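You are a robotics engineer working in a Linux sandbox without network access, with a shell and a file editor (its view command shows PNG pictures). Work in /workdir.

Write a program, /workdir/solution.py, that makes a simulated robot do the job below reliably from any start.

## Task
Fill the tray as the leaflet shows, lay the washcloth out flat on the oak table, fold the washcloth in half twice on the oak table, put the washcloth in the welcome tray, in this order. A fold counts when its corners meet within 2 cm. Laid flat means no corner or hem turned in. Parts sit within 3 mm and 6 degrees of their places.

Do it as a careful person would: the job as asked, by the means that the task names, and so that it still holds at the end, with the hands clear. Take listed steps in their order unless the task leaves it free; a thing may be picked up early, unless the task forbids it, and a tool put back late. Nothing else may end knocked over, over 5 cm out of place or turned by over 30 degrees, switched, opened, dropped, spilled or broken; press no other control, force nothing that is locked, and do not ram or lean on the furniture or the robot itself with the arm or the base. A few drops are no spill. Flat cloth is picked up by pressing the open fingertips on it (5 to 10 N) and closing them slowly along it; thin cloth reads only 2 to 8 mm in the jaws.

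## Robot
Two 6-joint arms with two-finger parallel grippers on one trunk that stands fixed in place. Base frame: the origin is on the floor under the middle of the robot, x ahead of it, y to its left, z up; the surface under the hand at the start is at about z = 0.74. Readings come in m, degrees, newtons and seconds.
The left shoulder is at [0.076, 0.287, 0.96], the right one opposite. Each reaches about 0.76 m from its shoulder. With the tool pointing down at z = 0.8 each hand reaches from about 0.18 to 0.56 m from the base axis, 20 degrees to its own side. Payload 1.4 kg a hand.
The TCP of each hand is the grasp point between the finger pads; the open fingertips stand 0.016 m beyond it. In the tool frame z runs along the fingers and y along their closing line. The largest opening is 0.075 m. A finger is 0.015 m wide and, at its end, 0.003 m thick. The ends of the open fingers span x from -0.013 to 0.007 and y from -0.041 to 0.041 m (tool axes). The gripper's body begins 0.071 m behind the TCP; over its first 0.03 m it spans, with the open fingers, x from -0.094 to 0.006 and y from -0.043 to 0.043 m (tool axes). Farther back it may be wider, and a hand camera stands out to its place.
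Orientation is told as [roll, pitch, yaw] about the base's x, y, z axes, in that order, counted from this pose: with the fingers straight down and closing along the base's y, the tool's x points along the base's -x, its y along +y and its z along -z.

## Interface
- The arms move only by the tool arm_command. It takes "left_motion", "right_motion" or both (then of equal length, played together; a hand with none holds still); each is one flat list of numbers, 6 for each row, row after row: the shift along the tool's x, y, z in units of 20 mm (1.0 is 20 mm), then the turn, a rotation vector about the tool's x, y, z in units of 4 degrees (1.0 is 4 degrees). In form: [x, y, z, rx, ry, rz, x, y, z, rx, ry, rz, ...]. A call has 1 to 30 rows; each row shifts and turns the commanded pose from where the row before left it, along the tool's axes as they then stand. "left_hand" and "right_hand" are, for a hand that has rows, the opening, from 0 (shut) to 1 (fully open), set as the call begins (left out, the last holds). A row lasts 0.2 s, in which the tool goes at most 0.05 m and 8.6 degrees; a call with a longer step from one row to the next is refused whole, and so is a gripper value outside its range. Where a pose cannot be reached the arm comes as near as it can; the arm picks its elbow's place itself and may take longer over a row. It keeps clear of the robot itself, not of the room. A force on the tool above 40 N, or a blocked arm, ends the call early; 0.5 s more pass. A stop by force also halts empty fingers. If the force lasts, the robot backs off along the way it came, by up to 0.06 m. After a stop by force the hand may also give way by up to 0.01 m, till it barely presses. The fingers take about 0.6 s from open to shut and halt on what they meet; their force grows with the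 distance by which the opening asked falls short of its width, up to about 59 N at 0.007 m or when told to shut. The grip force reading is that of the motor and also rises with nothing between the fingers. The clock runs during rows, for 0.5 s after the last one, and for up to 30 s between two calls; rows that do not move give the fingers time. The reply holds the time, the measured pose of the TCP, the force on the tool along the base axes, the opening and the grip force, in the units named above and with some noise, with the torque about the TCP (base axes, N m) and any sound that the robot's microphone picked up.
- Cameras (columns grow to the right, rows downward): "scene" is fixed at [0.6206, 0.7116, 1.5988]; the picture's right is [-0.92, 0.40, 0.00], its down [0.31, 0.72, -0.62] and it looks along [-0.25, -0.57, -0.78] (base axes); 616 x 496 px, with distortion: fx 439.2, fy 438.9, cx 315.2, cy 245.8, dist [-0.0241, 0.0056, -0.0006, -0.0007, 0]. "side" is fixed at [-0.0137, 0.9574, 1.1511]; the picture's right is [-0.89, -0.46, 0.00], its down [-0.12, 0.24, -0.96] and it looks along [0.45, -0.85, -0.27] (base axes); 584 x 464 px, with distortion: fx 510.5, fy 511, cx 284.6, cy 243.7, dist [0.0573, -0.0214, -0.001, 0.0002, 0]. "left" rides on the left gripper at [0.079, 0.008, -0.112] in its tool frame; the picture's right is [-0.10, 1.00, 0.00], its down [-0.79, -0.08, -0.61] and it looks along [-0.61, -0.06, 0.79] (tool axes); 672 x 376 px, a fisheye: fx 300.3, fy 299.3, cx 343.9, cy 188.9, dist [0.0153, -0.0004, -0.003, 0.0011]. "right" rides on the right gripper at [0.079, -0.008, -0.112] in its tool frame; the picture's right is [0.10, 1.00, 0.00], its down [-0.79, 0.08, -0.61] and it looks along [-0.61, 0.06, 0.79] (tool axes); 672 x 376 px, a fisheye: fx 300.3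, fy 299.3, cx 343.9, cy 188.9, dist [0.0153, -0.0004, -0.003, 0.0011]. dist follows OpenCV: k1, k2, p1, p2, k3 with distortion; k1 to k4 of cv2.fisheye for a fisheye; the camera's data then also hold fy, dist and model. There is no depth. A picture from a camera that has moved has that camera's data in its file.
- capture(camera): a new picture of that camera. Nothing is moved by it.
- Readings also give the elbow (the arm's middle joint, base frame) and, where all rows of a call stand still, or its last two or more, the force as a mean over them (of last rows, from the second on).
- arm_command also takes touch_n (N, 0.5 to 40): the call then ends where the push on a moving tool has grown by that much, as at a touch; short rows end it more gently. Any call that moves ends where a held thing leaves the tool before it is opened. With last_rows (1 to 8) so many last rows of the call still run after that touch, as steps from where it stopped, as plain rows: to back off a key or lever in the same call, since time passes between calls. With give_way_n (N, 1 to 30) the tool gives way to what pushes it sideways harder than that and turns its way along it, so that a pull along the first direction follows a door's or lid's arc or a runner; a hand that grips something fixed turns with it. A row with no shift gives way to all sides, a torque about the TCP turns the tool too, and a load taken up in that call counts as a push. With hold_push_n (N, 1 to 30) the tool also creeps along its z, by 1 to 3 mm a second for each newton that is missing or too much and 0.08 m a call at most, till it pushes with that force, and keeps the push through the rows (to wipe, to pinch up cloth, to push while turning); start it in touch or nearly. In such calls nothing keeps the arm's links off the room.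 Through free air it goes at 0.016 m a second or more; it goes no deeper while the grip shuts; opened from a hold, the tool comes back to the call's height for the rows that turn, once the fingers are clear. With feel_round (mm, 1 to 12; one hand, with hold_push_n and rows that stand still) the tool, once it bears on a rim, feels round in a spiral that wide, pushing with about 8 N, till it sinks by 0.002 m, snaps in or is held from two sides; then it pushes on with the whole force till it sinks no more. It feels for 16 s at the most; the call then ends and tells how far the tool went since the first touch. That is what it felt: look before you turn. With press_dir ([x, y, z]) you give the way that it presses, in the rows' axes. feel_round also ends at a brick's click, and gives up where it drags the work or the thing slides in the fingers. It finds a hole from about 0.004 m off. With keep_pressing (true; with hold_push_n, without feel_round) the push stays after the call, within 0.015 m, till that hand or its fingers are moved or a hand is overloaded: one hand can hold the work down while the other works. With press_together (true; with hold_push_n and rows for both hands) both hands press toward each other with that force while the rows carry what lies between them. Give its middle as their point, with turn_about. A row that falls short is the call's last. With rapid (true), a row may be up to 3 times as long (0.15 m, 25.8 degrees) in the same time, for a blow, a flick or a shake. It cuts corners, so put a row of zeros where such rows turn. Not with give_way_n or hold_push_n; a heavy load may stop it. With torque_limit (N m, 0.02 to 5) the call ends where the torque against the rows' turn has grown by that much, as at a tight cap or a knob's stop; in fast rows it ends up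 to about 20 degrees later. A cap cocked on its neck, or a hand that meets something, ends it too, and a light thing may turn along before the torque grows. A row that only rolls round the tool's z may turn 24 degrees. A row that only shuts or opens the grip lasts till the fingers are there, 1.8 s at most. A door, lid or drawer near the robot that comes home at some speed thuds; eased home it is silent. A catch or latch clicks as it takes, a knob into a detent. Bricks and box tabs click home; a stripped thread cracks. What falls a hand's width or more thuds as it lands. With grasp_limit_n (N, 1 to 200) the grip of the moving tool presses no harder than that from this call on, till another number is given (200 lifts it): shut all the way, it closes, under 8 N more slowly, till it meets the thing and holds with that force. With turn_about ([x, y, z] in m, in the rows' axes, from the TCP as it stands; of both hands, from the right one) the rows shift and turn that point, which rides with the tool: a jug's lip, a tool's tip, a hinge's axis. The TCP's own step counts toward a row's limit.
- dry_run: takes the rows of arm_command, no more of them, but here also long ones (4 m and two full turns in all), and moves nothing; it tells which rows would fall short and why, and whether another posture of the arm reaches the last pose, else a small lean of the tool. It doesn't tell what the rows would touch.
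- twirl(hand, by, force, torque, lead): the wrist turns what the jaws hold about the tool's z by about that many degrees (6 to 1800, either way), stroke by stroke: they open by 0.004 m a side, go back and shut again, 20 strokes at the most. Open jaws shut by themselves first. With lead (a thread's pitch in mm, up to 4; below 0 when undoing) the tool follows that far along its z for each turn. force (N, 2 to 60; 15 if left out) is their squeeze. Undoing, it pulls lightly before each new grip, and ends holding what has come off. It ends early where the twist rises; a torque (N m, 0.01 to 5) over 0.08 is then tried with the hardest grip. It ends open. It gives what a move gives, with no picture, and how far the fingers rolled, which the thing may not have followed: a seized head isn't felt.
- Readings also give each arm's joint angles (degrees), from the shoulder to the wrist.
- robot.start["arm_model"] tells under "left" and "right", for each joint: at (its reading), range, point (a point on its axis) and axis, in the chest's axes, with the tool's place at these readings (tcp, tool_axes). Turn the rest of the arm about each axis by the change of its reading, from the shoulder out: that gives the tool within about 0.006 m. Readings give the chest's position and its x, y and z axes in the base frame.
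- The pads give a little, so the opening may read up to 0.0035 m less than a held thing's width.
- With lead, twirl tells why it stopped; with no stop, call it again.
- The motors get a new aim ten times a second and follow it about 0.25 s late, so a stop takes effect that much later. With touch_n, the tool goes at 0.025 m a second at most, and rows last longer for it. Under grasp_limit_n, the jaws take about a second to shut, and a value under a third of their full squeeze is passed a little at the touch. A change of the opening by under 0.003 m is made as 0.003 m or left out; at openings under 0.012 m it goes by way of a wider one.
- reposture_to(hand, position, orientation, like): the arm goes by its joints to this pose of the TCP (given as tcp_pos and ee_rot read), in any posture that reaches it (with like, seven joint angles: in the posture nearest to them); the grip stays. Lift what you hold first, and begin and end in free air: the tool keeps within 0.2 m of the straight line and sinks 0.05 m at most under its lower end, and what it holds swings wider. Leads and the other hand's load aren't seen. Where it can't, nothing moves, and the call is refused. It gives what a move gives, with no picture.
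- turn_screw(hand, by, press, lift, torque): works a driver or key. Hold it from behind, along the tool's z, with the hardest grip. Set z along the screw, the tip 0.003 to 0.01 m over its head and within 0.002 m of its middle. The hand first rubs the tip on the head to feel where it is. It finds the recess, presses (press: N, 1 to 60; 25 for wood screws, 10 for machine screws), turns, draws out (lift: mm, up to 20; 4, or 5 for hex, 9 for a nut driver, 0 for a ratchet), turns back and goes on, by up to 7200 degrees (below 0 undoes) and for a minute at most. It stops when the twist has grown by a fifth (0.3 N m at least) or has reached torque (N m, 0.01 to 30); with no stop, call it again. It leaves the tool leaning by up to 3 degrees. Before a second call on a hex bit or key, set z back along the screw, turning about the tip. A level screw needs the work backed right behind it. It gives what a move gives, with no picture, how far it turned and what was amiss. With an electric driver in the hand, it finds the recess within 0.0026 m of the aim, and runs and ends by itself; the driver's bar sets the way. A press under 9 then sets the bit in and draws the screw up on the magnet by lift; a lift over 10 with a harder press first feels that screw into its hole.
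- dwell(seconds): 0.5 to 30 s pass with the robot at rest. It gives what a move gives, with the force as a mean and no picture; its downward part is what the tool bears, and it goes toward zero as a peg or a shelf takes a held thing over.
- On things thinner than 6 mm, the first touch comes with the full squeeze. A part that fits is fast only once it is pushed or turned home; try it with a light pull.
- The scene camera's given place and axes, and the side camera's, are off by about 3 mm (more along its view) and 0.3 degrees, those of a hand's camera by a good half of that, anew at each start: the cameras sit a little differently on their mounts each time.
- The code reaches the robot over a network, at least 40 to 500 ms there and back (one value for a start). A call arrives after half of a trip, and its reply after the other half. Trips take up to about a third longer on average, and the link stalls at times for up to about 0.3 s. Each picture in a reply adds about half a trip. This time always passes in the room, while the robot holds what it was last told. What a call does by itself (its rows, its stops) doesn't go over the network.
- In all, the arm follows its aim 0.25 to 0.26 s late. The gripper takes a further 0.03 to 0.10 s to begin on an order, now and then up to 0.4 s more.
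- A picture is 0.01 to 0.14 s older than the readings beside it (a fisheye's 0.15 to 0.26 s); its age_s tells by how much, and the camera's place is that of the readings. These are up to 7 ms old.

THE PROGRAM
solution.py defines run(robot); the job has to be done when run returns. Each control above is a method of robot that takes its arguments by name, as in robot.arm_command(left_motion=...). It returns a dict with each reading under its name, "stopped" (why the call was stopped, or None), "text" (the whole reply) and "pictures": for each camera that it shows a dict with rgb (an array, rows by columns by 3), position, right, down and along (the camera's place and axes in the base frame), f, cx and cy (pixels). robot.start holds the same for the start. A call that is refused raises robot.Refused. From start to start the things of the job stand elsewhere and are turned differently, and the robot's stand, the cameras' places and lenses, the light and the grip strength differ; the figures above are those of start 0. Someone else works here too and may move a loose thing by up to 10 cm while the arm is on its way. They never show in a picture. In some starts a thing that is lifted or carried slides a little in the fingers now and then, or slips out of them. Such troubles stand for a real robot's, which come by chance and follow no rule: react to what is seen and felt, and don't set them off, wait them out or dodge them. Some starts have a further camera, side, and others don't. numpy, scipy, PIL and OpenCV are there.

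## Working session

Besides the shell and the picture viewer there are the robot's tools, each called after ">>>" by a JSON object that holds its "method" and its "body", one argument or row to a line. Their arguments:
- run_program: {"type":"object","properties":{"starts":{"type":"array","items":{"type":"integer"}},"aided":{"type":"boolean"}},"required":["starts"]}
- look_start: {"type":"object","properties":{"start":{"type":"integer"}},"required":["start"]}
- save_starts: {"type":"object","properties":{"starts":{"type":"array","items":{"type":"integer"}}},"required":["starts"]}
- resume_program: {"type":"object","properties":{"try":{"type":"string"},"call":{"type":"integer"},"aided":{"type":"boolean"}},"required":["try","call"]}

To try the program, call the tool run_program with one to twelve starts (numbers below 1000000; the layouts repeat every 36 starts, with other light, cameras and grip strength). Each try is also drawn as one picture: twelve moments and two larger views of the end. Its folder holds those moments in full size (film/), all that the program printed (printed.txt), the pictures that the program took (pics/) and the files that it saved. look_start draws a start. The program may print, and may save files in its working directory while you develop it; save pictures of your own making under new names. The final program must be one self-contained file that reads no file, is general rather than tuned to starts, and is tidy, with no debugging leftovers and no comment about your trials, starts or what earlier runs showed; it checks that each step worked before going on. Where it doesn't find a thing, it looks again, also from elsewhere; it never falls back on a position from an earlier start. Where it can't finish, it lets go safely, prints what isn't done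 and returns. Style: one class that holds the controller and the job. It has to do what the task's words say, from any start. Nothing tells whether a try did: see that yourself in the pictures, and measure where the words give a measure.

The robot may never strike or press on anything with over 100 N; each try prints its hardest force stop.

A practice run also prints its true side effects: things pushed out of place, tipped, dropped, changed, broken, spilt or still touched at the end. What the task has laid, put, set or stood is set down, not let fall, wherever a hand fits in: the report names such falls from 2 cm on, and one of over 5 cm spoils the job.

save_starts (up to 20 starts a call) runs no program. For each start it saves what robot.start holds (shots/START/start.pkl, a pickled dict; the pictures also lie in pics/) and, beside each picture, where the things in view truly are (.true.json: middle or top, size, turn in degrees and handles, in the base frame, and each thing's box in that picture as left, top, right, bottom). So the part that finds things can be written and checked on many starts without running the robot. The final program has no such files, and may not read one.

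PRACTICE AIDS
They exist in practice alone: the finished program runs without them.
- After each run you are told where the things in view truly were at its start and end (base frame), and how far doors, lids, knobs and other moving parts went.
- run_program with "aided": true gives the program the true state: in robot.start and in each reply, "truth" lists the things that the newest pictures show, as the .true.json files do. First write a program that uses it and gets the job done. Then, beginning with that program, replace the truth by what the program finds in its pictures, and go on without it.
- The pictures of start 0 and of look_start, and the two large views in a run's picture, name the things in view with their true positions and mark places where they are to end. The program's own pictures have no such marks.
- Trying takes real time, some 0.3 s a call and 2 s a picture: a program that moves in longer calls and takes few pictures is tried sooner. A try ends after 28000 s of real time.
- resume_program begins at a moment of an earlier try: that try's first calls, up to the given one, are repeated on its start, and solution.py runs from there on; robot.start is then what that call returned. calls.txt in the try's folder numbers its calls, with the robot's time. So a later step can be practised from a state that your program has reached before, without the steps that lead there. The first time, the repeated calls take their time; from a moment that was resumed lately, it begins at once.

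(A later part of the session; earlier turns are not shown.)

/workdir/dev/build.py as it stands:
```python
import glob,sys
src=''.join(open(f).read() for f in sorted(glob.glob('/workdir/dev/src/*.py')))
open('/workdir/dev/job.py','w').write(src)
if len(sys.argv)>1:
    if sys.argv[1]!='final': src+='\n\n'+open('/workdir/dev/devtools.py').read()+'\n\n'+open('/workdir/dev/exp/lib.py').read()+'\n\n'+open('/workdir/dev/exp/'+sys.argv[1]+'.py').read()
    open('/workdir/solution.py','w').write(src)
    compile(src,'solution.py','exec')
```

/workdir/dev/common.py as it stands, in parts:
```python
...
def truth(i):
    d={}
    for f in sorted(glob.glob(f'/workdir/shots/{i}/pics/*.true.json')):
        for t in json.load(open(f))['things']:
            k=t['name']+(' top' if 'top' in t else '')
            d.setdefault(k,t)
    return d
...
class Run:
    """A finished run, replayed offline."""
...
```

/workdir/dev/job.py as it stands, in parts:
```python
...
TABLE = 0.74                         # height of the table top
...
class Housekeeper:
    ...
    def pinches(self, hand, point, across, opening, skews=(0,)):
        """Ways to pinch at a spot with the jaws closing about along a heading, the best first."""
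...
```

```bash
cd /workdir/dev; cat devtools.py exp/lib.py; for f in parts cloth v2; do echo "## $f"; cat exp/$f.py; done; cat common.py cv.py fs.py; ls /workdir /workdir/* -d; df -h /workdir
```

```text
import pickle, time, traceback, copy
NAMES = {'yellow flask': 'monoi flask', 'pink flask': 'lotion flask', 'blue flask': 'bath salts flask', 'vase': 'bud vase', 'flower': 'tiare flower', 'soap': 'guest soap', 'block': 'flower block'}
HALF = {'vase': .024, 'flower': .0335, 'soap': .012, 'block': .014}


def view_truth(H, name):
    T = H.spy.log[-1].get("truth") or {}
    if NAMES[name] in T and "welcome tray" in H.spy.truth:
        t = H.spy.truth["welcome tray"]
        return H.tray_points((np.array(T[NAMES[name]]["centre"]) - spot(t["centre"], TABLE)) @ turn([0, 0, np.radians(t["yaw"] + 90)]))



RESUME = None


class Spy:
    """Development only: logs every call."""

    def __init__(self, robot):
        self.inner, self.start, self.log, self.calls = robot, robot.start, [], 0
        self.truth = {}
        self.note(robot.start)

    def note(self, reply):
        fresh = {t["name"] + (" top" if "top" in t else ""): t for t in reply.get("truth") or []}
        self.truth.update(fresh)
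        return fresh

    def __getattr__(self, name):
        def call(**args):
            self.calls += 1
            try:
                reply = getattr(self.inner, name)(**args)
            except Exception as error:
                self.log.append(dict(n=self.calls, kind=name, args=args, error=str(error)))
                raise
            self.log.append(dict(n=self.calls, kind=name, args=args, truth=self.note(reply),
                                 reply={k: v for k, v in reply.items() if k not in ("pictures", "truth", "arm_model")}))
            return reply
        call.__name__ = name
        return self.inner.Refused if name == "Refused" else call


class Dev(Housekeeper):
    def __init__(self, robot):
        spy = Spy(robot)
        self.spy, self.tag = spy, ""
        self.notes = open("notes.txt", "w")
        self.first_truth = robot.start.get("truth")
        super().__init__(spy)

    def say(self, *what):
        text = " ".join(np.array2string(w, precision=4, suppress_small=True, max_line_width=200) if isinstance(w, np.ndarray)
                        else f"{w:.4g}" if isinstance(w, float) else str(w) for w in what)
        print(f"[{self.spy.calls} t={self.now['t']:.0f}]", text, file=self.notes, flush=True)

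    def look(self, camera):
        view = super().look(camera)
        self.spy.log[-1].update(tag=self.tag, flaw={h: f.copy() for h, f in self.flaw.items()}, width=view.get("width"),
                                tray=None if self.tray is None else np.array(self.tray), camera=camera, mind=self.mind())
        view["n"] = self.spy.calls
        return view

    def mind(self):
        return copy.deepcopy({k: v for k, v in self.__dict__.items() if k in ("things", "seated", "load", "busy", "tray", "site", "edge")})

    def take(self, plan):
        self.tag = "take " + plan["name"]
        return super().take(plan)

    def insert(self, plan):
        self.tag = "seat " + plan["name"]
        return super().insert(plan)

    def set_down(self, plan, **k):
        self.tag = "lay " + plan["name"]
        return super().set_down(plan, **k)

    def true_offset(self, name):
        """truth: centre of a part from its seat, mm, and tilt"""
        T = self.spy.truth
        if NAMES[name] not in T: return None
        t = T["welcome tray"]
        c = (np.array(T[NAMES[name]]["centre"]) - spot(t["centre"], TABLE)) @ turn([0, 0, np.radians(t["yaw"] + 90)])
        return np.r_[(c - PARTS[name]["seat"] - HALF.get(name, .039) * UP) * 1000, T[NAMES[name]]["tilt"]].round()

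    def sink(self, hand, depth):
        before = self.true_offset(self.load["name"]) if self.load and self.tag[:4] == "seat" else None
        super().sink(hand, depth)
        if before is not None: self.say("   true", before, "->", self.true_offset(self.load["name"]))

    def search(self, name):
        self.tag = "search " + name
        self.say("search", name)
        return super().search(name)

    def track(self, view, name, *a):
        was = self.things[name]["place"]
        ok = super().track(view, name, *a)
        t = view_truth(self, name)
        self.say("  track", name, ok, ((self.things[name]["place"] - was) * 1000).round(1), "err", None if t is None else ((self.things[name]["place"] + self.things[name]["axes"][:, 2] * HALF.get(name, 0.039) - t) * 1000).round(1))
        return ok

    def check_load(self, *views):
        was = dict(self.load)
        super().check_load(*views)
        self.say("  load", len(views), ((self.load["place"] - was["place"]) * 1000).round(1), np.degrees(twist(self.load["axes"] @ was["axes"].T)).round(1), "w", self.width(was["hand"]) * 1000)

    def play(self, tracks, grip=None, **options):
        mind, first = self.mind(), len(self.spy.log)
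        result = super().play(tracks, grip, **options)
        self.spy.log[first].update(mind=mind)
        self.spy.log[-1].update(tag=self.tag, aim=dict(self.aim), pose={h: self.pose(h) for h in HANDS})
        return result

    def own(self, p):
        T = [t for t in self.first_truth if t["name"] == "welcome tray" and "top" in t][0]["top"]
        return self.tray_points(np.array(p, float) - [T[0] + 0.047, T[1], TABLE])

    def corners(self, camera="scene"):
        self.look(camera)
        return self.own(self.spy.truth["washcloth"]["own_corners"])

    def report(self, what, outline=None, *more):
        C = self.corners()
        if outline is not None:
            self.spy.log[-1].update(outline=outline, cloth_views=[v["n"] for v in self.cloth_views])
        self.spy.log[-1].update(report=what, corners=C)
        self.say(what, *more, "open", self.spy.truth["washcloth"]["lies_open"], "area", "" if outline is None else enclosed(outline) / CLOTH ** 2,
                 ((C - [0, 0, TABLE]) * 1000).round().astype(int).tolist())

    def state(self, hand, what=""):
        p, R = self.pose(hand)
        self.say(what, hand, "pos", p, "aim-read", (self.aim[hand][0] - self.reading(hand)[0]) * 1000, "F", np.array(self.now[hand + "_ft_force"]),
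                 "w", self.width(hand) * 1000, "gf", self.now[hand + "_grip_force"], self.now["stopped"])

    def dump(self):
        state = {k: v for k, v in self.__dict__.items() if k not in ("robot", "spy", "notes", "now")}
        pickle.dump(dict(log=self.spy.log, state=state, start={k: v for k, v in self.spy.start.items()}), open("log.pkl", "wb"))
        print("cpu", round(time.process_time()), "MB", __import__("resource").getrusage(0).ru_maxrss // 1024, "t", self.now["t"], "calls", self.spy.calls)

    def restore(self, run, call):
        old = pickle.load(open(f"/workdir/runs/{run}/log.pkl", "rb"))
        self.spy.start = old["start"]
        self.spy.truth = {}
        for key in ("arm", "mount", "flaw", "tray", "sightings", "first_truth", "oak", "backdrop"):
            if key in old["state"]:
                setattr(self, key, old["state"][key])
        self.__dict__.update([e for e in old["log"] if e["n"] <= call + 1 and "mind" in e][-1]["mind"] if "oak" in old["state"] else {})
        self.aim = dict([e for e in old["log"] if e["n"] <= call and "aim" in e][-1]["aim"])
        self.spy.log = [dict(e, kind="old " + e["kind"]) for e in old["log"] if e["n"] <= call]


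def run(robot):
    if RESUME:
        first, now = pickle.load(open(f"/workdir/runs/{RESUME[0]}/log.pkl", "rb"))["start"], robot.start

        class Shim:
            start = first

            def __getattr__(self, name):
                return getattr(robot, name)
        keeper = Dev(Shim())
        keeper.now = now
        keeper.restore(*RESUME)
        keeper.spy.calls = RESUME[1]
    else:
        keeper = Dev(robot)
    try:
        experiment(keeper)
    except Exception:
        print("\n".join(l for l in traceback.format_exc().splitlines() if not l.startswith("    "))[-500:])
    finally:
        keeper.dump()
def spread_of(H):
    C = H.corners()[:, :2]
    return (np.sort(size(C[:, None] - C)[np.triu_indices(4, 1)]) * 1000).round().astype(int)
## parts
def experiment(H):
    H.tag = "cal"
    H.patience = 5
    views = H.get_bearings()
    H.tag = "survey"
    H.survey(views)
    H.say("missing", [n for n in PARTS if n not in H.things])
    order = [name for name in PARTS if "seat" in PARTS[name]]
    for k in range(len(order) - 1, 0, -1):
        H.fill(order[k], order[:k])
    for name in order:
        try:
            H.fill(name)
        except RuntimeError as e:
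            H.say("GAVE UP", e)
    H.park("right")
    H.look("scene")
    print("seated", len(H.seated), *[f"{n[:4]} {H.true_offset(n).astype(int)}" for n in list(PARTS)[:6]])
## cloth
def experiment(H):
    H.tag = "cal"
    H.patience = 5
    views = H.get_bearings()
    H.find_site(views)
    del views
    H.say("edge", H.edge, H.edge - H.tray[0], H.site)
    for cycle in range(2):
        try:
            H.tag = "flatten"
            corners = H.flatten()
            print("flat", H.spy.truth["washcloth"]["lies_open"], "t", round(H.now["t"]), end=" ")
            H.tag = "fold1"
            H.fold_over(corners)
            outline = H.see_cloth(H.patch((0.43, H.site[1]), (0.1, 0.17)), 0.008)
            H.report("fold1", outline, np.array(H.box(outline)[3:])); print("fold1", spread_of(H)[:2], end=" ")
            H.tag = "fold2"
            H.fold_across(outline)
            outline = H.see_cloth(H.patch((0.43, H.site[1] + 0.07), 0.1), 0.012)
            H.report("fold2", outline, np.array(H.box(outline)[3:])); print("fold2", spread_of(H)[-1])
        except RuntimeError as trouble:
            print(trouble); H.say("TROUBLE", trouble)
            H.abandon_cloth()
            if cycle: return
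    H.tag = "stow"
    H.stow(outline)
    outline = H.see_cloth(H.patch(H.tray_points([BAY[0], 0, 0]), 0.11), 0.018)
    H.report("stowed", outline, np.array(H.box(outline)[3:])); print("stowed", spread_of(H)[-1])
## v2
def tip(H, h):
    p, R = H.pose(h); return p + TIP * R[:, 2]

def ordered(H):
    C = H.corners(); right = np.argsort(C[:, 1])[:2]; lft = np.argsort(C[:, 1])[2:]
    return [lft[C[lft, 2].argmax()], right[C[right, 2].argmax()], right[C[right, 2].argmin()], lft[C[lft, 2].argmin()]]

mm = lambda v: (np.array(v) * 1000).round().astype(int)

def trial(H, inner, outer, along, roll, z, opening, sweep, short, force=8, hand="left"):
    order = ordered(H); K = H.corners()[order]
    left = unit(spot(K[3] - K[2], 0)); ahead = np.cross(left, UP); wide = inner + outer
    print("before", mm(K[0] - K[3]), mm(K[1] - K[2]))
    point = spot(K[2], TABLE + .008) - along * ahead + (inner - outer) / 2 * left
    grip = next(g for g in H.pinches(hand, point, heading(left), wide) if abs(g["yaw"]) < 90)
    H.hover({hand: grip}, wide)
    H.pinch({hand: grip}, 0.003, force)
    def show(what, T=None):
        K = H.corners()[order]; T = tip(H, hand) if T is None else T
        print(what, f"w{H.width(hand)*1000:.1f} tipz {(tip(H,hand)[2]-TABLE)*1000:.0f}", "NR", mm(K[1] - T), "FR", mm(K[2] - T))
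        return K
    K = show("held")
    end = K[3] - along * ahead - short * left
    def path(stations):
        return {hand: [H.by_tips(hand, spot(point + s * (end - point), TABLE + z), facing(heading(ahead), -5, -r)) for s, z, r in stations]}
    H.haul(path(((0.1, 0.045, 0), (0.3, 0.085, .2 * roll), (0.5, 0.1, .4 * roll), (0.7, 0.085, .7 * roll))), 0.02)
    end = H.corners()[order][3] - along * ahead - short * left
    H.haul(path(((0.9, z + .034, roll), (1, z + .01, roll), (1, z, roll))), 0.015)
    show("over"); T = tip(H, hand)
    H.hold_still([hand], 1, opening)
    show("open", T)
    for dy, dz in sweep:
        H.glide({hand: [(H.goal(hand)[0] + dy * left + dz * UP, None)]}, 0.015, stray=.06)
        show("step", T)
    H.let_go([hand], opening)
    outline = H.see_cloth(H.patch((0.43, H.site[1] + 0.07), 0.1), 0.012)
    K = show("final", T); H.report("fold2", outline)
    print("miss", *mm(K[:3] - K[3]), mm(size(K[:, None, :2] - K[:, :2]).max()))

def experiment(H):
    if FIRST:
        H.tag = "fold1"
        C = H.corners(); a = np.arctan2(*(C - C.mean(0))[:, [1, 0]].T); C = C[np.argsort((a - np.pi / 2) % (2 * np.pi))]
        H.fold_over(np.array([spot(c, TABLE + .004) for c in C]))
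        print("fold1 done at call", H.spy.calls)
    H.tag = "fold2"
    trial(H, *VARIANT)
import pickle, json, numpy as np, cv2, glob, os
def start(i): return pickle.load(open(f'/workdir/shots/{i}/start.pkl','rb'))
def truth(i):
    d={}
    for f in sorted(glob.glob(f'/workdir/shots/{i}/pics/*.true.json')):
        for t in json.load(open(f))['things']:
            k=t['name']+(' top' if 'top' in t else '')
            d.setdefault(k,t)
    return d
def save(name,rgb): cv2.imwrite('/workdir/v/'+name,cv2.cvtColor(np.ascontiguousarray(rgb).astype(np.uint8),cv2.COLOR_RGB2BGR))
def grid(ims,cols):
    h=max(i.shape[0] for i in ims); w=max(i.shape[1] for i in ims)
    rows=(len(ims)+cols-1)//cols
    g=np.zeros((rows*h,cols*w,3),np.uint8)
    for k,i in enumerate(ims):
        if i.ndim==2: i=np.dstack([i]*3)
        g[k//cols*h:k//cols*h+i.shape[0],k%cols*w:k%cols*w+i.shape[1]]=i
    return g
def label(im,s,p=(4,16)):
    im=np.ascontiguousarray(im).copy()
    cv2.putText(im,str(s),p,cv2.FONT_HERSHEY_SIMPLEX,0.55,(0,0,0),3);cv2.putText(im,str(s),p,cv2.FONT_HERSHEY_SIMPLEX,0.55,(255,255,0),1);return im
def pic(run,name):
    b=f'/workdir/runs/{run}/pics/{name}'
    d=json.load(open(b+'.json'))
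    for k in ('position','right','down','along','dist'): d[k]=np.array(d[k],float)
    d['rgb']=cv2.cvtColor(cv2.imread(b+'.png'),cv2.COLOR_BGR2RGB)
    return d
def picnames(run,cam=''):
    return sorted(os.path.basename(f)[:-4] for f in glob.glob(f'/workdir/runs/{run}/pics/*{cam}.png'))
class Fake:
    def __init__(s,st): s.start=st
def job(i):
    import job as jb
    return jb.Housekeeper(Fake(start(i)))
np.set_printoptions(linewidth=200,suppress=True,precision=3)
class Run:
    """A finished run, replayed offline."""
    def __init__(s,name):
        import job as jb
        if not os.path.isdir(f'/workdir/runs/{name}'): name=os.path.basename(sorted(glob.glob(f'/workdir/runs/{name}*'))[-1])
        s.name=name; d=pickle.load(open(f'/workdir/runs/{name}/log.pkl','rb')); s.log=d['log']; s.state=d['state']
        s.H=jb.Housekeeper(Fake(d['start'])); s.H.__dict__.update({k:v for k,v in d['state'].items() if k in ('flaw','tray','things','sightings','arm','mount','backdrop')})
        caps=[e for e in s.log if e['kind']=='capture']
        names=sorted(picnames(name),key=lambda n:int(n.split('_')[0]))
        for e,n in zip(caps[::-1],names[::-1]): e['file']=n
        s.looks=[e for e in caps if 'camera' in e]
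        T=[t for t in d['start'].get('truth') or [] if t['name']=='welcome tray' and 'top' in t]
        s.true_tray=np.array(T[0]['top'][:2])+[.047,0] if T else None
    def own(s,p,tray=None):
        if s.true_tray is None: s.true_tray=np.array(truth(int(s.name.split('start')[1].split('_')[0])%36)['welcome tray top']['top'][:2])+[.047,0]
        return s.H.tray_points(np.array(p,float)-[*s.true_tray,.74],tray)
    def view(s,e,final=False):
        if isinstance(e,int): e=[x for x in s.looks if x['n']<=e][-1]
        p=pic(s.name,e['file']); assert e['file'].endswith(e['camera']); p.setdefault('model','pinhole')
        if e['width'] is not None: p['width']=e['width']
        s.H.flaw=s.state['flaw'] if final else e['flaw']
        if 'mind' in e: s.H.__dict__.update(__import__('copy').deepcopy(e['mind']))
        v=s.H.view_of(e['camera'],p); v['n']=e['n']; v['tag']=e['tag']; v['truth']=e['truth']; return v
    def views(s,f=lambda e:True,final=False): return [s.view(e,final) for e in s.looks if f(e)]
def mark(H,v,pts,col=(255,255,0),im=None,r=3,k=1):
    im=v['rgb'].copy() if im is None else im
    for p in H.project(v,np.array(pts,float).reshape(-1,3)): cv2.circle(im,(int((p[0]+.5)*k),int((p[1]+.5)*k)),r,col,1)
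    return im
def ortho(H,v,c,half,cell,z=0.742):
    g=H.level_grid((c[0]-half,c[1]-half),(c[0]+half-1e-9,c[1]+half-1e-9),z,cell)[::-1,::-1]
    px=H.project(v,g); im=H.sample(v['rgb'],px)*np.where(H.sample(v['free'],px)>.99,1,.3)[...,None]
    return np.ascontiguousarray(im.clip(0,255).astype(np.uint8))
def opix(p,c,half,cell): return (int((c[1]+half-p[1])/cell),int((c[0]+half-p[0])/cell))
# cloth views: python3 cv.py RUN[,RUN..] -> ortho mosaics at each report with an outline
import sys
from common import *
import job as jb
ims=[]; cols=0
rows=[]
for name in sys.argv[1].split(','):
    R=Run(name); H=R.H; row=[]
    for e in R.log:
        if 'outline' in e and (len(sys.argv)<3 or e['report'] in sys.argv[2].split(',')):
            vs=[R.view(n) for n in e['cloth_views']]
            c=e['outline'].mean(0); half=.2; cell=.0016
            g=H.level_grid((c[0]-half,c[1]-half),(c[0]+half-1e-9,c[1]+half-1e-9),.744,cell)[::-1,::-1]
            acc=0;w=1e-12
            for v in vs:
                px=H.project(v,g); k=(H.sample(v['free'],px)>.99)*jb.unit(v['place']-g)[...,2]**16
                acc=acc+k[...,None]*H.sample(v['rgb'],px); w=w+k
            im=np.ascontiguousarray((acc/w[...,None]).clip(0,255).astype(np.uint8))
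            for p in e['outline'][::2]: im[min(max(opix(p,c,half,cell)[1],0),im.shape[0]-1),min(max(opix(p,c,half,cell)[0],0),im.shape[1]-1)]=(0,255,0)
            for t in H.tips(e['outline']): cv2.line(im,opix(t['point'],c,half,cell),opix(t['point']+.02*jb.toward(t['inward']),c,half,cell),(0,0,255),1)
            for k,p in enumerate(e['corners']): cv2.circle(im,opix(p,c,half,cell),4,(255,255,0),1)
            row.append(label(im,f"{name.split('start')[-1]}:{e['n']} {e['report']}"))
    rows.append(row)
cols=min(max(len(r) for r in rows),6)
for r in rows: ims+=r+[np.zeros((1,1,3),np.uint8)]*(-len(r)%cols)
save('a.png',grid(ims,cols))
# fold statistics: python3 fs.py NNN
import sys
from common import *
import job as jb
rows=[]
for d in sorted(sum([glob.glob(f'/workdir/runs/{a}_*') for a in sys.argv[1].split(',')],[])):
    if not os.path.exists(d+'/log.pkl'): continue
    R=Run(os.path.basename(d)); H=R.H; order=None; out=''
    reps=[e for e in R.log if 'report' in e]
    for k,e in enumerate(reps):
        C=e['corners']*1000
        if e['tag']=='fold1' and e['report']=='pinched':
            F=reps[k-1]['corners']; a=np.arctan2(*(F-F.mean(0))[:,[1,0]].T); order=np.argsort((a-np.pi/2)%(2*np.pi))
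            F=F[order]; ah=jb.unit(F[2]+F[3]-F[0]-F[1]); ah[2]=0; M=np.array([ah[:2],[-ah[1],ah[0]]])
            if out: print(out)
            out=f"{R.name.split('start')[1]:>2}:{e['n']:3} {jb.heading(ah):3.0f}"
        if order is None: continue
        P=C[order][:,:2]@M.T   # NL NR FR FL
        f=lambda v:'%3.0f %3.0f'%tuple(v)
        if e['report']=='fold1':
            b=H.box(e['outline']); out+=f" |1 L {f(P[0]-P[3])} R {f(P[1]-P[2])} box {b[3]*2000:.0f} {b[4]*2000:.0f}"
        if e['report'] in('fold2','stowed'):
            b=H.box(e['outline']); out+=f" |{e['report'][-1]} {f(P[0]-P[3])}, {f(P[1]-P[3])}, {f(P[2]-P[3])} [{jb.size(P[:,None]-P).max():.0f}] box {b[3]*2000:.0f} {b[4]*2000:.0f}"
    if out: print(out)
/workdir
/workdir/dev
/workdir/pics
/workdir/runs
/workdir/shots
/workdir/solution.py
/workdir/start0
/workdir/v
Filesystem      Size  Used Avail Use% Mounted on
/dev/vda        252G  4.6G   77G   6% /
```

```bash
cd /workdir/dev; python3 build.py; cat > t50.py <<'E'
from common import *
import job as jb
from job import *
print([ (i, np.round(np.array(truth(i)['welcome tray top']['top'][:2])+[.047,0],3).tolist()) for i in range(36)])
R=Run('024_start17'); H=R.H; H.edge=0.2; H.things={}
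for x in (0.45,0.47,0.49):
  for y in (-0.13,-0.1,-0.07,-0.04):
    p=np.array([x,y,TABLE+.008]); o=''
    for sk in (0,-15,-30):
        g=[g for g in H.pinches('left',p,90,0.042,(sk,)) if abs(g['yaw'])<90]
        o+=f" | {sk}: "+(f"pitch {np.degrees(np.arcsin(g[0]['tool'][2,0])):.0f} cost {g[0]['cost']:.1f}" if g else '-')
    print(x,y,o)
E
python3 t50.py; cat /workdir/runs/024_start24/notes.txt | cut -c1-170 | tail -32
```

```text
[(0, [0.38, -0.175]), (1, [0.48, -0.225]), (2, [0.38, -0.325]), (3, [0.38, -0.275]), (4, [0.38, -0.175]), (5, [0.48, -0.275]), (6, [0.43, -0.225]), (7, [0.38, -0.325]), (8, [0.38, -0.275]), (9, [0.38, -0.225]), (10, [0.38, -0.275]), (11, [0.38, -0.225]), (12, [0.43, -0.125]), (13, [0.38, -0.225]), (14, [0.38, -0.125]), (15, [0.38, -0.325]), (16, [0.43, -0.225]), (17, [0.38, -0.175]), (18, [0.43, -0.275]), (19, [0.38, -0.175]), (20, [0.43, -0.175]), (21, [0.38, -0.175]), (22, [0.48, -0.225]), (23, [0.43, -0.275]), (24, [0.48, -0.175]), (25, [0.38, -0.275]), (26, [0.43, -0.225]), (27, [0.43, -0.175]), (28, [0.48, -0.275]), (29, [0.43, -0.225]), (30, [0.43, -0.225]), (31, [0.48, -0.275]), (32, [0.38, -0.175]), (33, [0.43, -0.175]), (34, [0.43, -0.275]), (35, [0.43, -0.225])]
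0.45 -0.13  | 0: pitch -35 cost 1.3 | -15: pitch -30 cost 1.5 | -30: pitch -25 cost 1.8
0.45 -0.1  | 0: pitch -25 cost 0.9 | -15: pitch -25 cost 1.3 | -30: pitch -20 cost 1.6
0.45 -0.07  | 0: pitch -20 cost 0.6 | -15: pitch -20 cost 1.1 | -30: pitch -15 cost 1.5
0.45 -0.04  | 0: pitch -10 cost 0.3 | -15: pitch -10 cost 0.8 | -30: pitch -10 cost 1.3
0.47 -0.13  | 0: pitch -35 cost 1.5 | -15: pitch -30 cost 1.6 | -30: pitch -30 cost 1.9
0.47 -0.1  | 0: pitch -30 cost 1.1 | -15: pitch -25 cost 1.3 | -30: pitch -25 cost 1.7
0.47 -0.07  | 0: pitch -25 cost 0.8 | -15: pitch -20 cost 1.1 | -30: pitch -20 cost 1.5
0.47 -0.04  | 0: pitch -15 cost 0.4 | -15: pitch -15 cost 0.9 | -30: pitch -15 cost 1.4
0.49 -0.13  | 0: pitch -40 cost 1.6 | -15: pitch -35 cost 1.7 | -30: pitch -35 cost 2.1
0.49 -0.1  | 0: pitch -35 cost 1.3 | -15: pitch -30 cost 1.4 | -30: pitch -30 cost 1.9
0.49 -0.07  | 0: pitch -25 cost 1.0 | -15: pitch -25 cost 1.3 | -30: pitch -25 cost 1.7
0.49 -0.04  | 0: pitch -20 cost 0.6 | -15: pitch -20 cost 1.1 | -30: pitch -20 cost 1.5
[154 t=334] taut 0.1892
[164 t=355] seen 0.2235 open 0.26 area 0.2475 [[454, 27, 3], [340, 37, 26], [374, 134, 32], [362, 81, 3]]
[164 t=355] hems 3.9/6.5 3.8/99.0 4.2/1.3 5.5/99.0 6.1/99.0 6.3/99.0
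[164 t=355] tumble [0.3663 0.0336 0.744 ]
[171 t=375] pinched [6.8]
[184 t=402] seen inf open 0.3 area 0.2966 [[490, 215, 29], [429, 298, 11], [388, 213, 4], [470, 217, 32]]
[184 t=402] hems 4.1/1.4 5.3/6.0 5.4/1.6 8.2/7.3 8.7/99.0 12.3/99.0
[184 t=402] spread -1 [ 487.  373. -103.  -45.] [405. 160.  61.  45.]
[188 t=412] tip again False [0. 0. 0.]
[188 t=412] tip again True [-2.9132  7.4096  2.    ]
[192 t=424] pinched [6.8, 5.1]
[196 t=432] taut 0.2277
[207 t=464] seen inf open 0.78 area 0.7655 [[495, 222, 3], [341, 148, 9], [349, -7, 3], [599, 46, 7]]
[207 t=464] hems 2.6/6.1 3.4/5.8 4.1/0.6 4.8/5.8 5.8/1.9 6.3/5.6
[207 t=464] spread -1 [310. 239. -45. -45.] [317.  -6.  70.  45.]
[212 t=477] tip again False [0. 0. 0.]
[212 t=477] tip again True [33.8042  4.0104  2.    ]
[216 t=489] pinched [6.5, 7.5]
[218 t=494] taut 0.2117
[229 t=525] seen inf open 0.81 area 0.7864 [[491, 291, 11], [347, 141, 16], [335, -13, 5], [577, 9, 9]]
[229 t=525] hems 0.9/5.4 2.7/5.5 4.2/0.3 4.1/1.1 6.0/8.0 7.4/0.7
[229 t=525] spread 1 [491. 289.  63.  45.] [575.   8.  -4. -15.]
[233 t=535] tip again True [-2.1053  1.8596  2.    ]
[233 t=535] tip again True [5.1367 3.9991 2.    ]
[237 t=544] pinched [4.1, 4.1]
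[240 t=552] taut 0.2356
[250 t=574] seen 0.02872 open 0.93 area 0.9033 [[599, 240, 26], [320, 271, 6], [290, -23, 4], [579, -36, 5]]
[259 t=598] smooth True
[268 t=621] seen 0.02161 open 0.97 area 0.933 [[599, 241, 23], [313, 275, 5], [280, -20, 3], [576, -40, 5]]
[277 t=642] smooth True
[284 t=658] seen 0.01422 open 0.99 area 0.9622 [[612, 241, 4], [320, 277, 6], [281, -17, 3], [577, -44, 5]]
[284 t=658] TROUBLE the washcloth's near corners are out of reach
```

```bash
cd /workdir/dev; grep -B8 -A2 "end is out" /workdir/runs/024_start24/notes.txt | cut -c1-170; grep -h -A3 "^\[.*\] fold2" /workdir/runs/024_*/notes.txt | grep -B2 -A1 " in \| pinched open" | cut -c1-170 | head -40; python3 fs.py 024
```

```text
[80 t=192] smooth True
[86 t=202] seen 0.01302 open 1 area 0.9748 [[602, 265, 3], [641, -23, 3], [347, -63, 3], [307, 231, 3]]
[94 t=217] pinched [4.4, 5.1]
[95 t=217] pinched open 0.9 area  [[574, 268, 3], [617, -25, 3], [364, -57, 15], [327, 224, 25]]
[97 t=222] far corner left [0.4971 0.2532 0.744 ]
[98 t=222] far corner right [ 0.536 -0.039  0.744]
[100 t=225] over open 0.5 area  [[496, 253, 3], [533, -41, 3], [494, -40, 17], [456, 239, 27]]
[108 t=239] fold1 [0.074 0.155] open 0.51 area 0.4846 [[496, 253, 3], [533, -41, 3], [542, -29, 13], [489, 251, 23]]
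[109 t=239] TROUBLE the washcloth's end is out of reach
[116 t=249] seen 0.1559 open 0.51 area 0.4854 [[496, 253, 3], [533, -41, 3], [542, -29, 13], [489, 251, 23]]
[116 t=249] hems 1.5/0.7 2.0/4.3 4.5/99.0 5.5/99.0 6.0/6.1 6.4/1.4
[381 t=990] fold2 [0.077 0.081] open 0.28 area 0.2587 [[526, 194, 11], [526, 200, 3], [528, 189, 26], [528, 207, 20]]
[389 t=1010] pinched [11.5]
[390 t=1010] pinched open 0.23 area  [[525, 180, 11], [526, 185, 3], [526, 177, 27], [526, 194, 20]]
[393 t=1019] in open 0.24 area  [[476, -154, 17], [476, -147, 9], [492, -163, 31], [474, -140, 25]]
--
--
[283 t=596] fold2 [0.0771 0.0814] open 0.27 area 0.2558 [[517, 292, 26], [526, 294, 3], [522, 287, 9], [513, 311, 20]]
[290 t=609] pinched [12.2]
[291 t=609] pinched open 0.22 area  [[513, 272, 26], [525, 276, 3], [521, 269, 9], [511, 294, 20]]
[294 t=617] in open 0.22 area  [[461, -83, 30], [460, -60, 9], [456, -76, 15], [450, -54, 24]]
--
--
[442 t=1070] fold2 [0.0748 0.0729] open 0.26 area 0.2324 [[486, 185, 41], [505, 199, 3], [460, 197, 15], [506, 189, 33]]
[450 t=1088] pinched [11.9]
[451 t=1088] pinched open 0.2 area  [[488, 163, 40], [505, 179, 3], [460, 177, 15], [506, 169, 31]]
[454 t=1096] in open 0.22 area  [[431, -179, 35], [432, -150, 9], [390, -163, 22], [437, -165, 21]]
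--
--
[304 t=687] fold2 [0.0794 0.0789] open 0.27 area 0.2584 [[547, 157, 6], [534, 163, 3], [546, 144, 25], [559, 161, 20]]
[312 t=706] pinched [10.3]
[313 t=706] pinched open 0.23 area  [[543, 138, 6], [530, 144, 3], [542, 127, 24], [554, 143, 21]]
[316 t=715] in open 0.24 area  [[438, -197, 12], [425, -191, 9], [455, -218, 27], [448, -188, 24]]
--
--
[400 t=841] fold2 [0.0769 0.0785] open 0.27 area 0.2547 [[524, 227, 24], [517, 244, 9], [521, 235, 11], [516, 249, 17]]
[408 t=858] pinched [10.5]
[409 t=858] pinched open 0.23 area  [[528, 212, 24], [520, 229, 9], [524, 219, 10], [519, 233, 16]]
[411 t=865] in open 0.24 area  [[444, -111, 26], [431, -85, 16], [433, -101, 16], [424, -90, 21]]
--
[419 t=1008] fold2 [0.074  0.0766] open 0.27 area 0.2392 [[522, 184, 3], [541, 178, 3], [535, 172, 15], [526, 158, 21]]
[427 t=1026] pinched [11.6]
[428 t=1026] pinched open 0.21 area  [[513, 164, 3], [533, 158, 3], [528, 153, 14], [522, 138, 23]]
[431 t=1035] in open 0.22 area  [[419, -192, 9], [439, -196, 9], [436, -200, 20], [439, -213, 30]]
 0:101   3 |1 L -12   1 R   3   6 box 148 305 |2 -10   1,  -2   4,  -4  -6 [10] box 150 161
 1:111  -0 |1 L   9  -5 R   3   2 box 150 297 |2  11  -5,  19   5,  16 -14 [21] box 158 159
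 1:347   2 |1 L  -3  -6 R   3   3 box 147 302 |2  -0  -6,   2   7,   2 -11 [18] box 154 162 |d   2  -4,  -2   9,  19 -13 [30] box 161 157
11:185   4 |1 L -11   1 R  -1   5 box 152 302 |2 -10   1,  -7  -0,  -6 -12 [13] box 148 156
12:120  -1 |1 L  -5  -5 R  13   6 box 150 304 |2  -2  -4,   9  -3,  -8 -12 [19] box 158 152
12:251  -1 |1 L  -5  -6 R   1   4 box 152 295 |2  -4  -7, -13  17,  -9  -2 [26] box 154 163 |d  -4 -15, -11   6,   3 -23 [32] box 153 158
16:192   2 |1 L  -5  -4 R   5   5 box 149 302 |2  -3  -3,   9 -12,  -8 -22 [23] box 154 154
16:409  -0 |1 L -47  -6 R  16  10 box 150 303 |2 -45  -3,   1 -10, -19 -14 [47] box 150 146 |d -41 -10,   5 -16,   1 -29 [46] box 151 151
17: 79   3 |1 L  -5   1 R   1   5 box 148 305 |2  -3   2,  -3  17,   1  10 [17] box 151 161
23:129   0 |1 L  12  -3 R -10   4 box 150 296 |2  13  -5,  19  -4,  24 -23 [33] box 161 158
23:273   1 |1 L  13  -7 R  13   1 box 152 317 |2  13  -6,  25  -2,  11 -19 [25] box 159 158 |d  13  -6,  24   1,  31 -26 [40] box 166 160
24: 95   7 |1 L  -7  -1 R  10  11 box 148 310
28:207  -1 |1 L  13 -11 R  13   5 box 150 299 |2  14 -10,  26 -16,  14 -25 [30] box 160 151
33:192  -1 |1 L   5  -4 R   4   2 box 148 306 |2   8  -4,  12   0,  10 -16 [19] box 152 158
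33:367   6 |1 L   1  -7 R  -5  -2 box 152 300 |2   3  -9,  -0   5,   5 -18 [23] box 154 157 |d   3 -11,  -5   1,  15 -22 [30] box 160 154
34:388  -1 |1 L  19  -6 R   8   2 box 152 306 |2  19  -6,  13 -13,   4 -27 [27] box 148 153 |d  18  -1,  16  -5,  21 -19 [28] box 153 153
```

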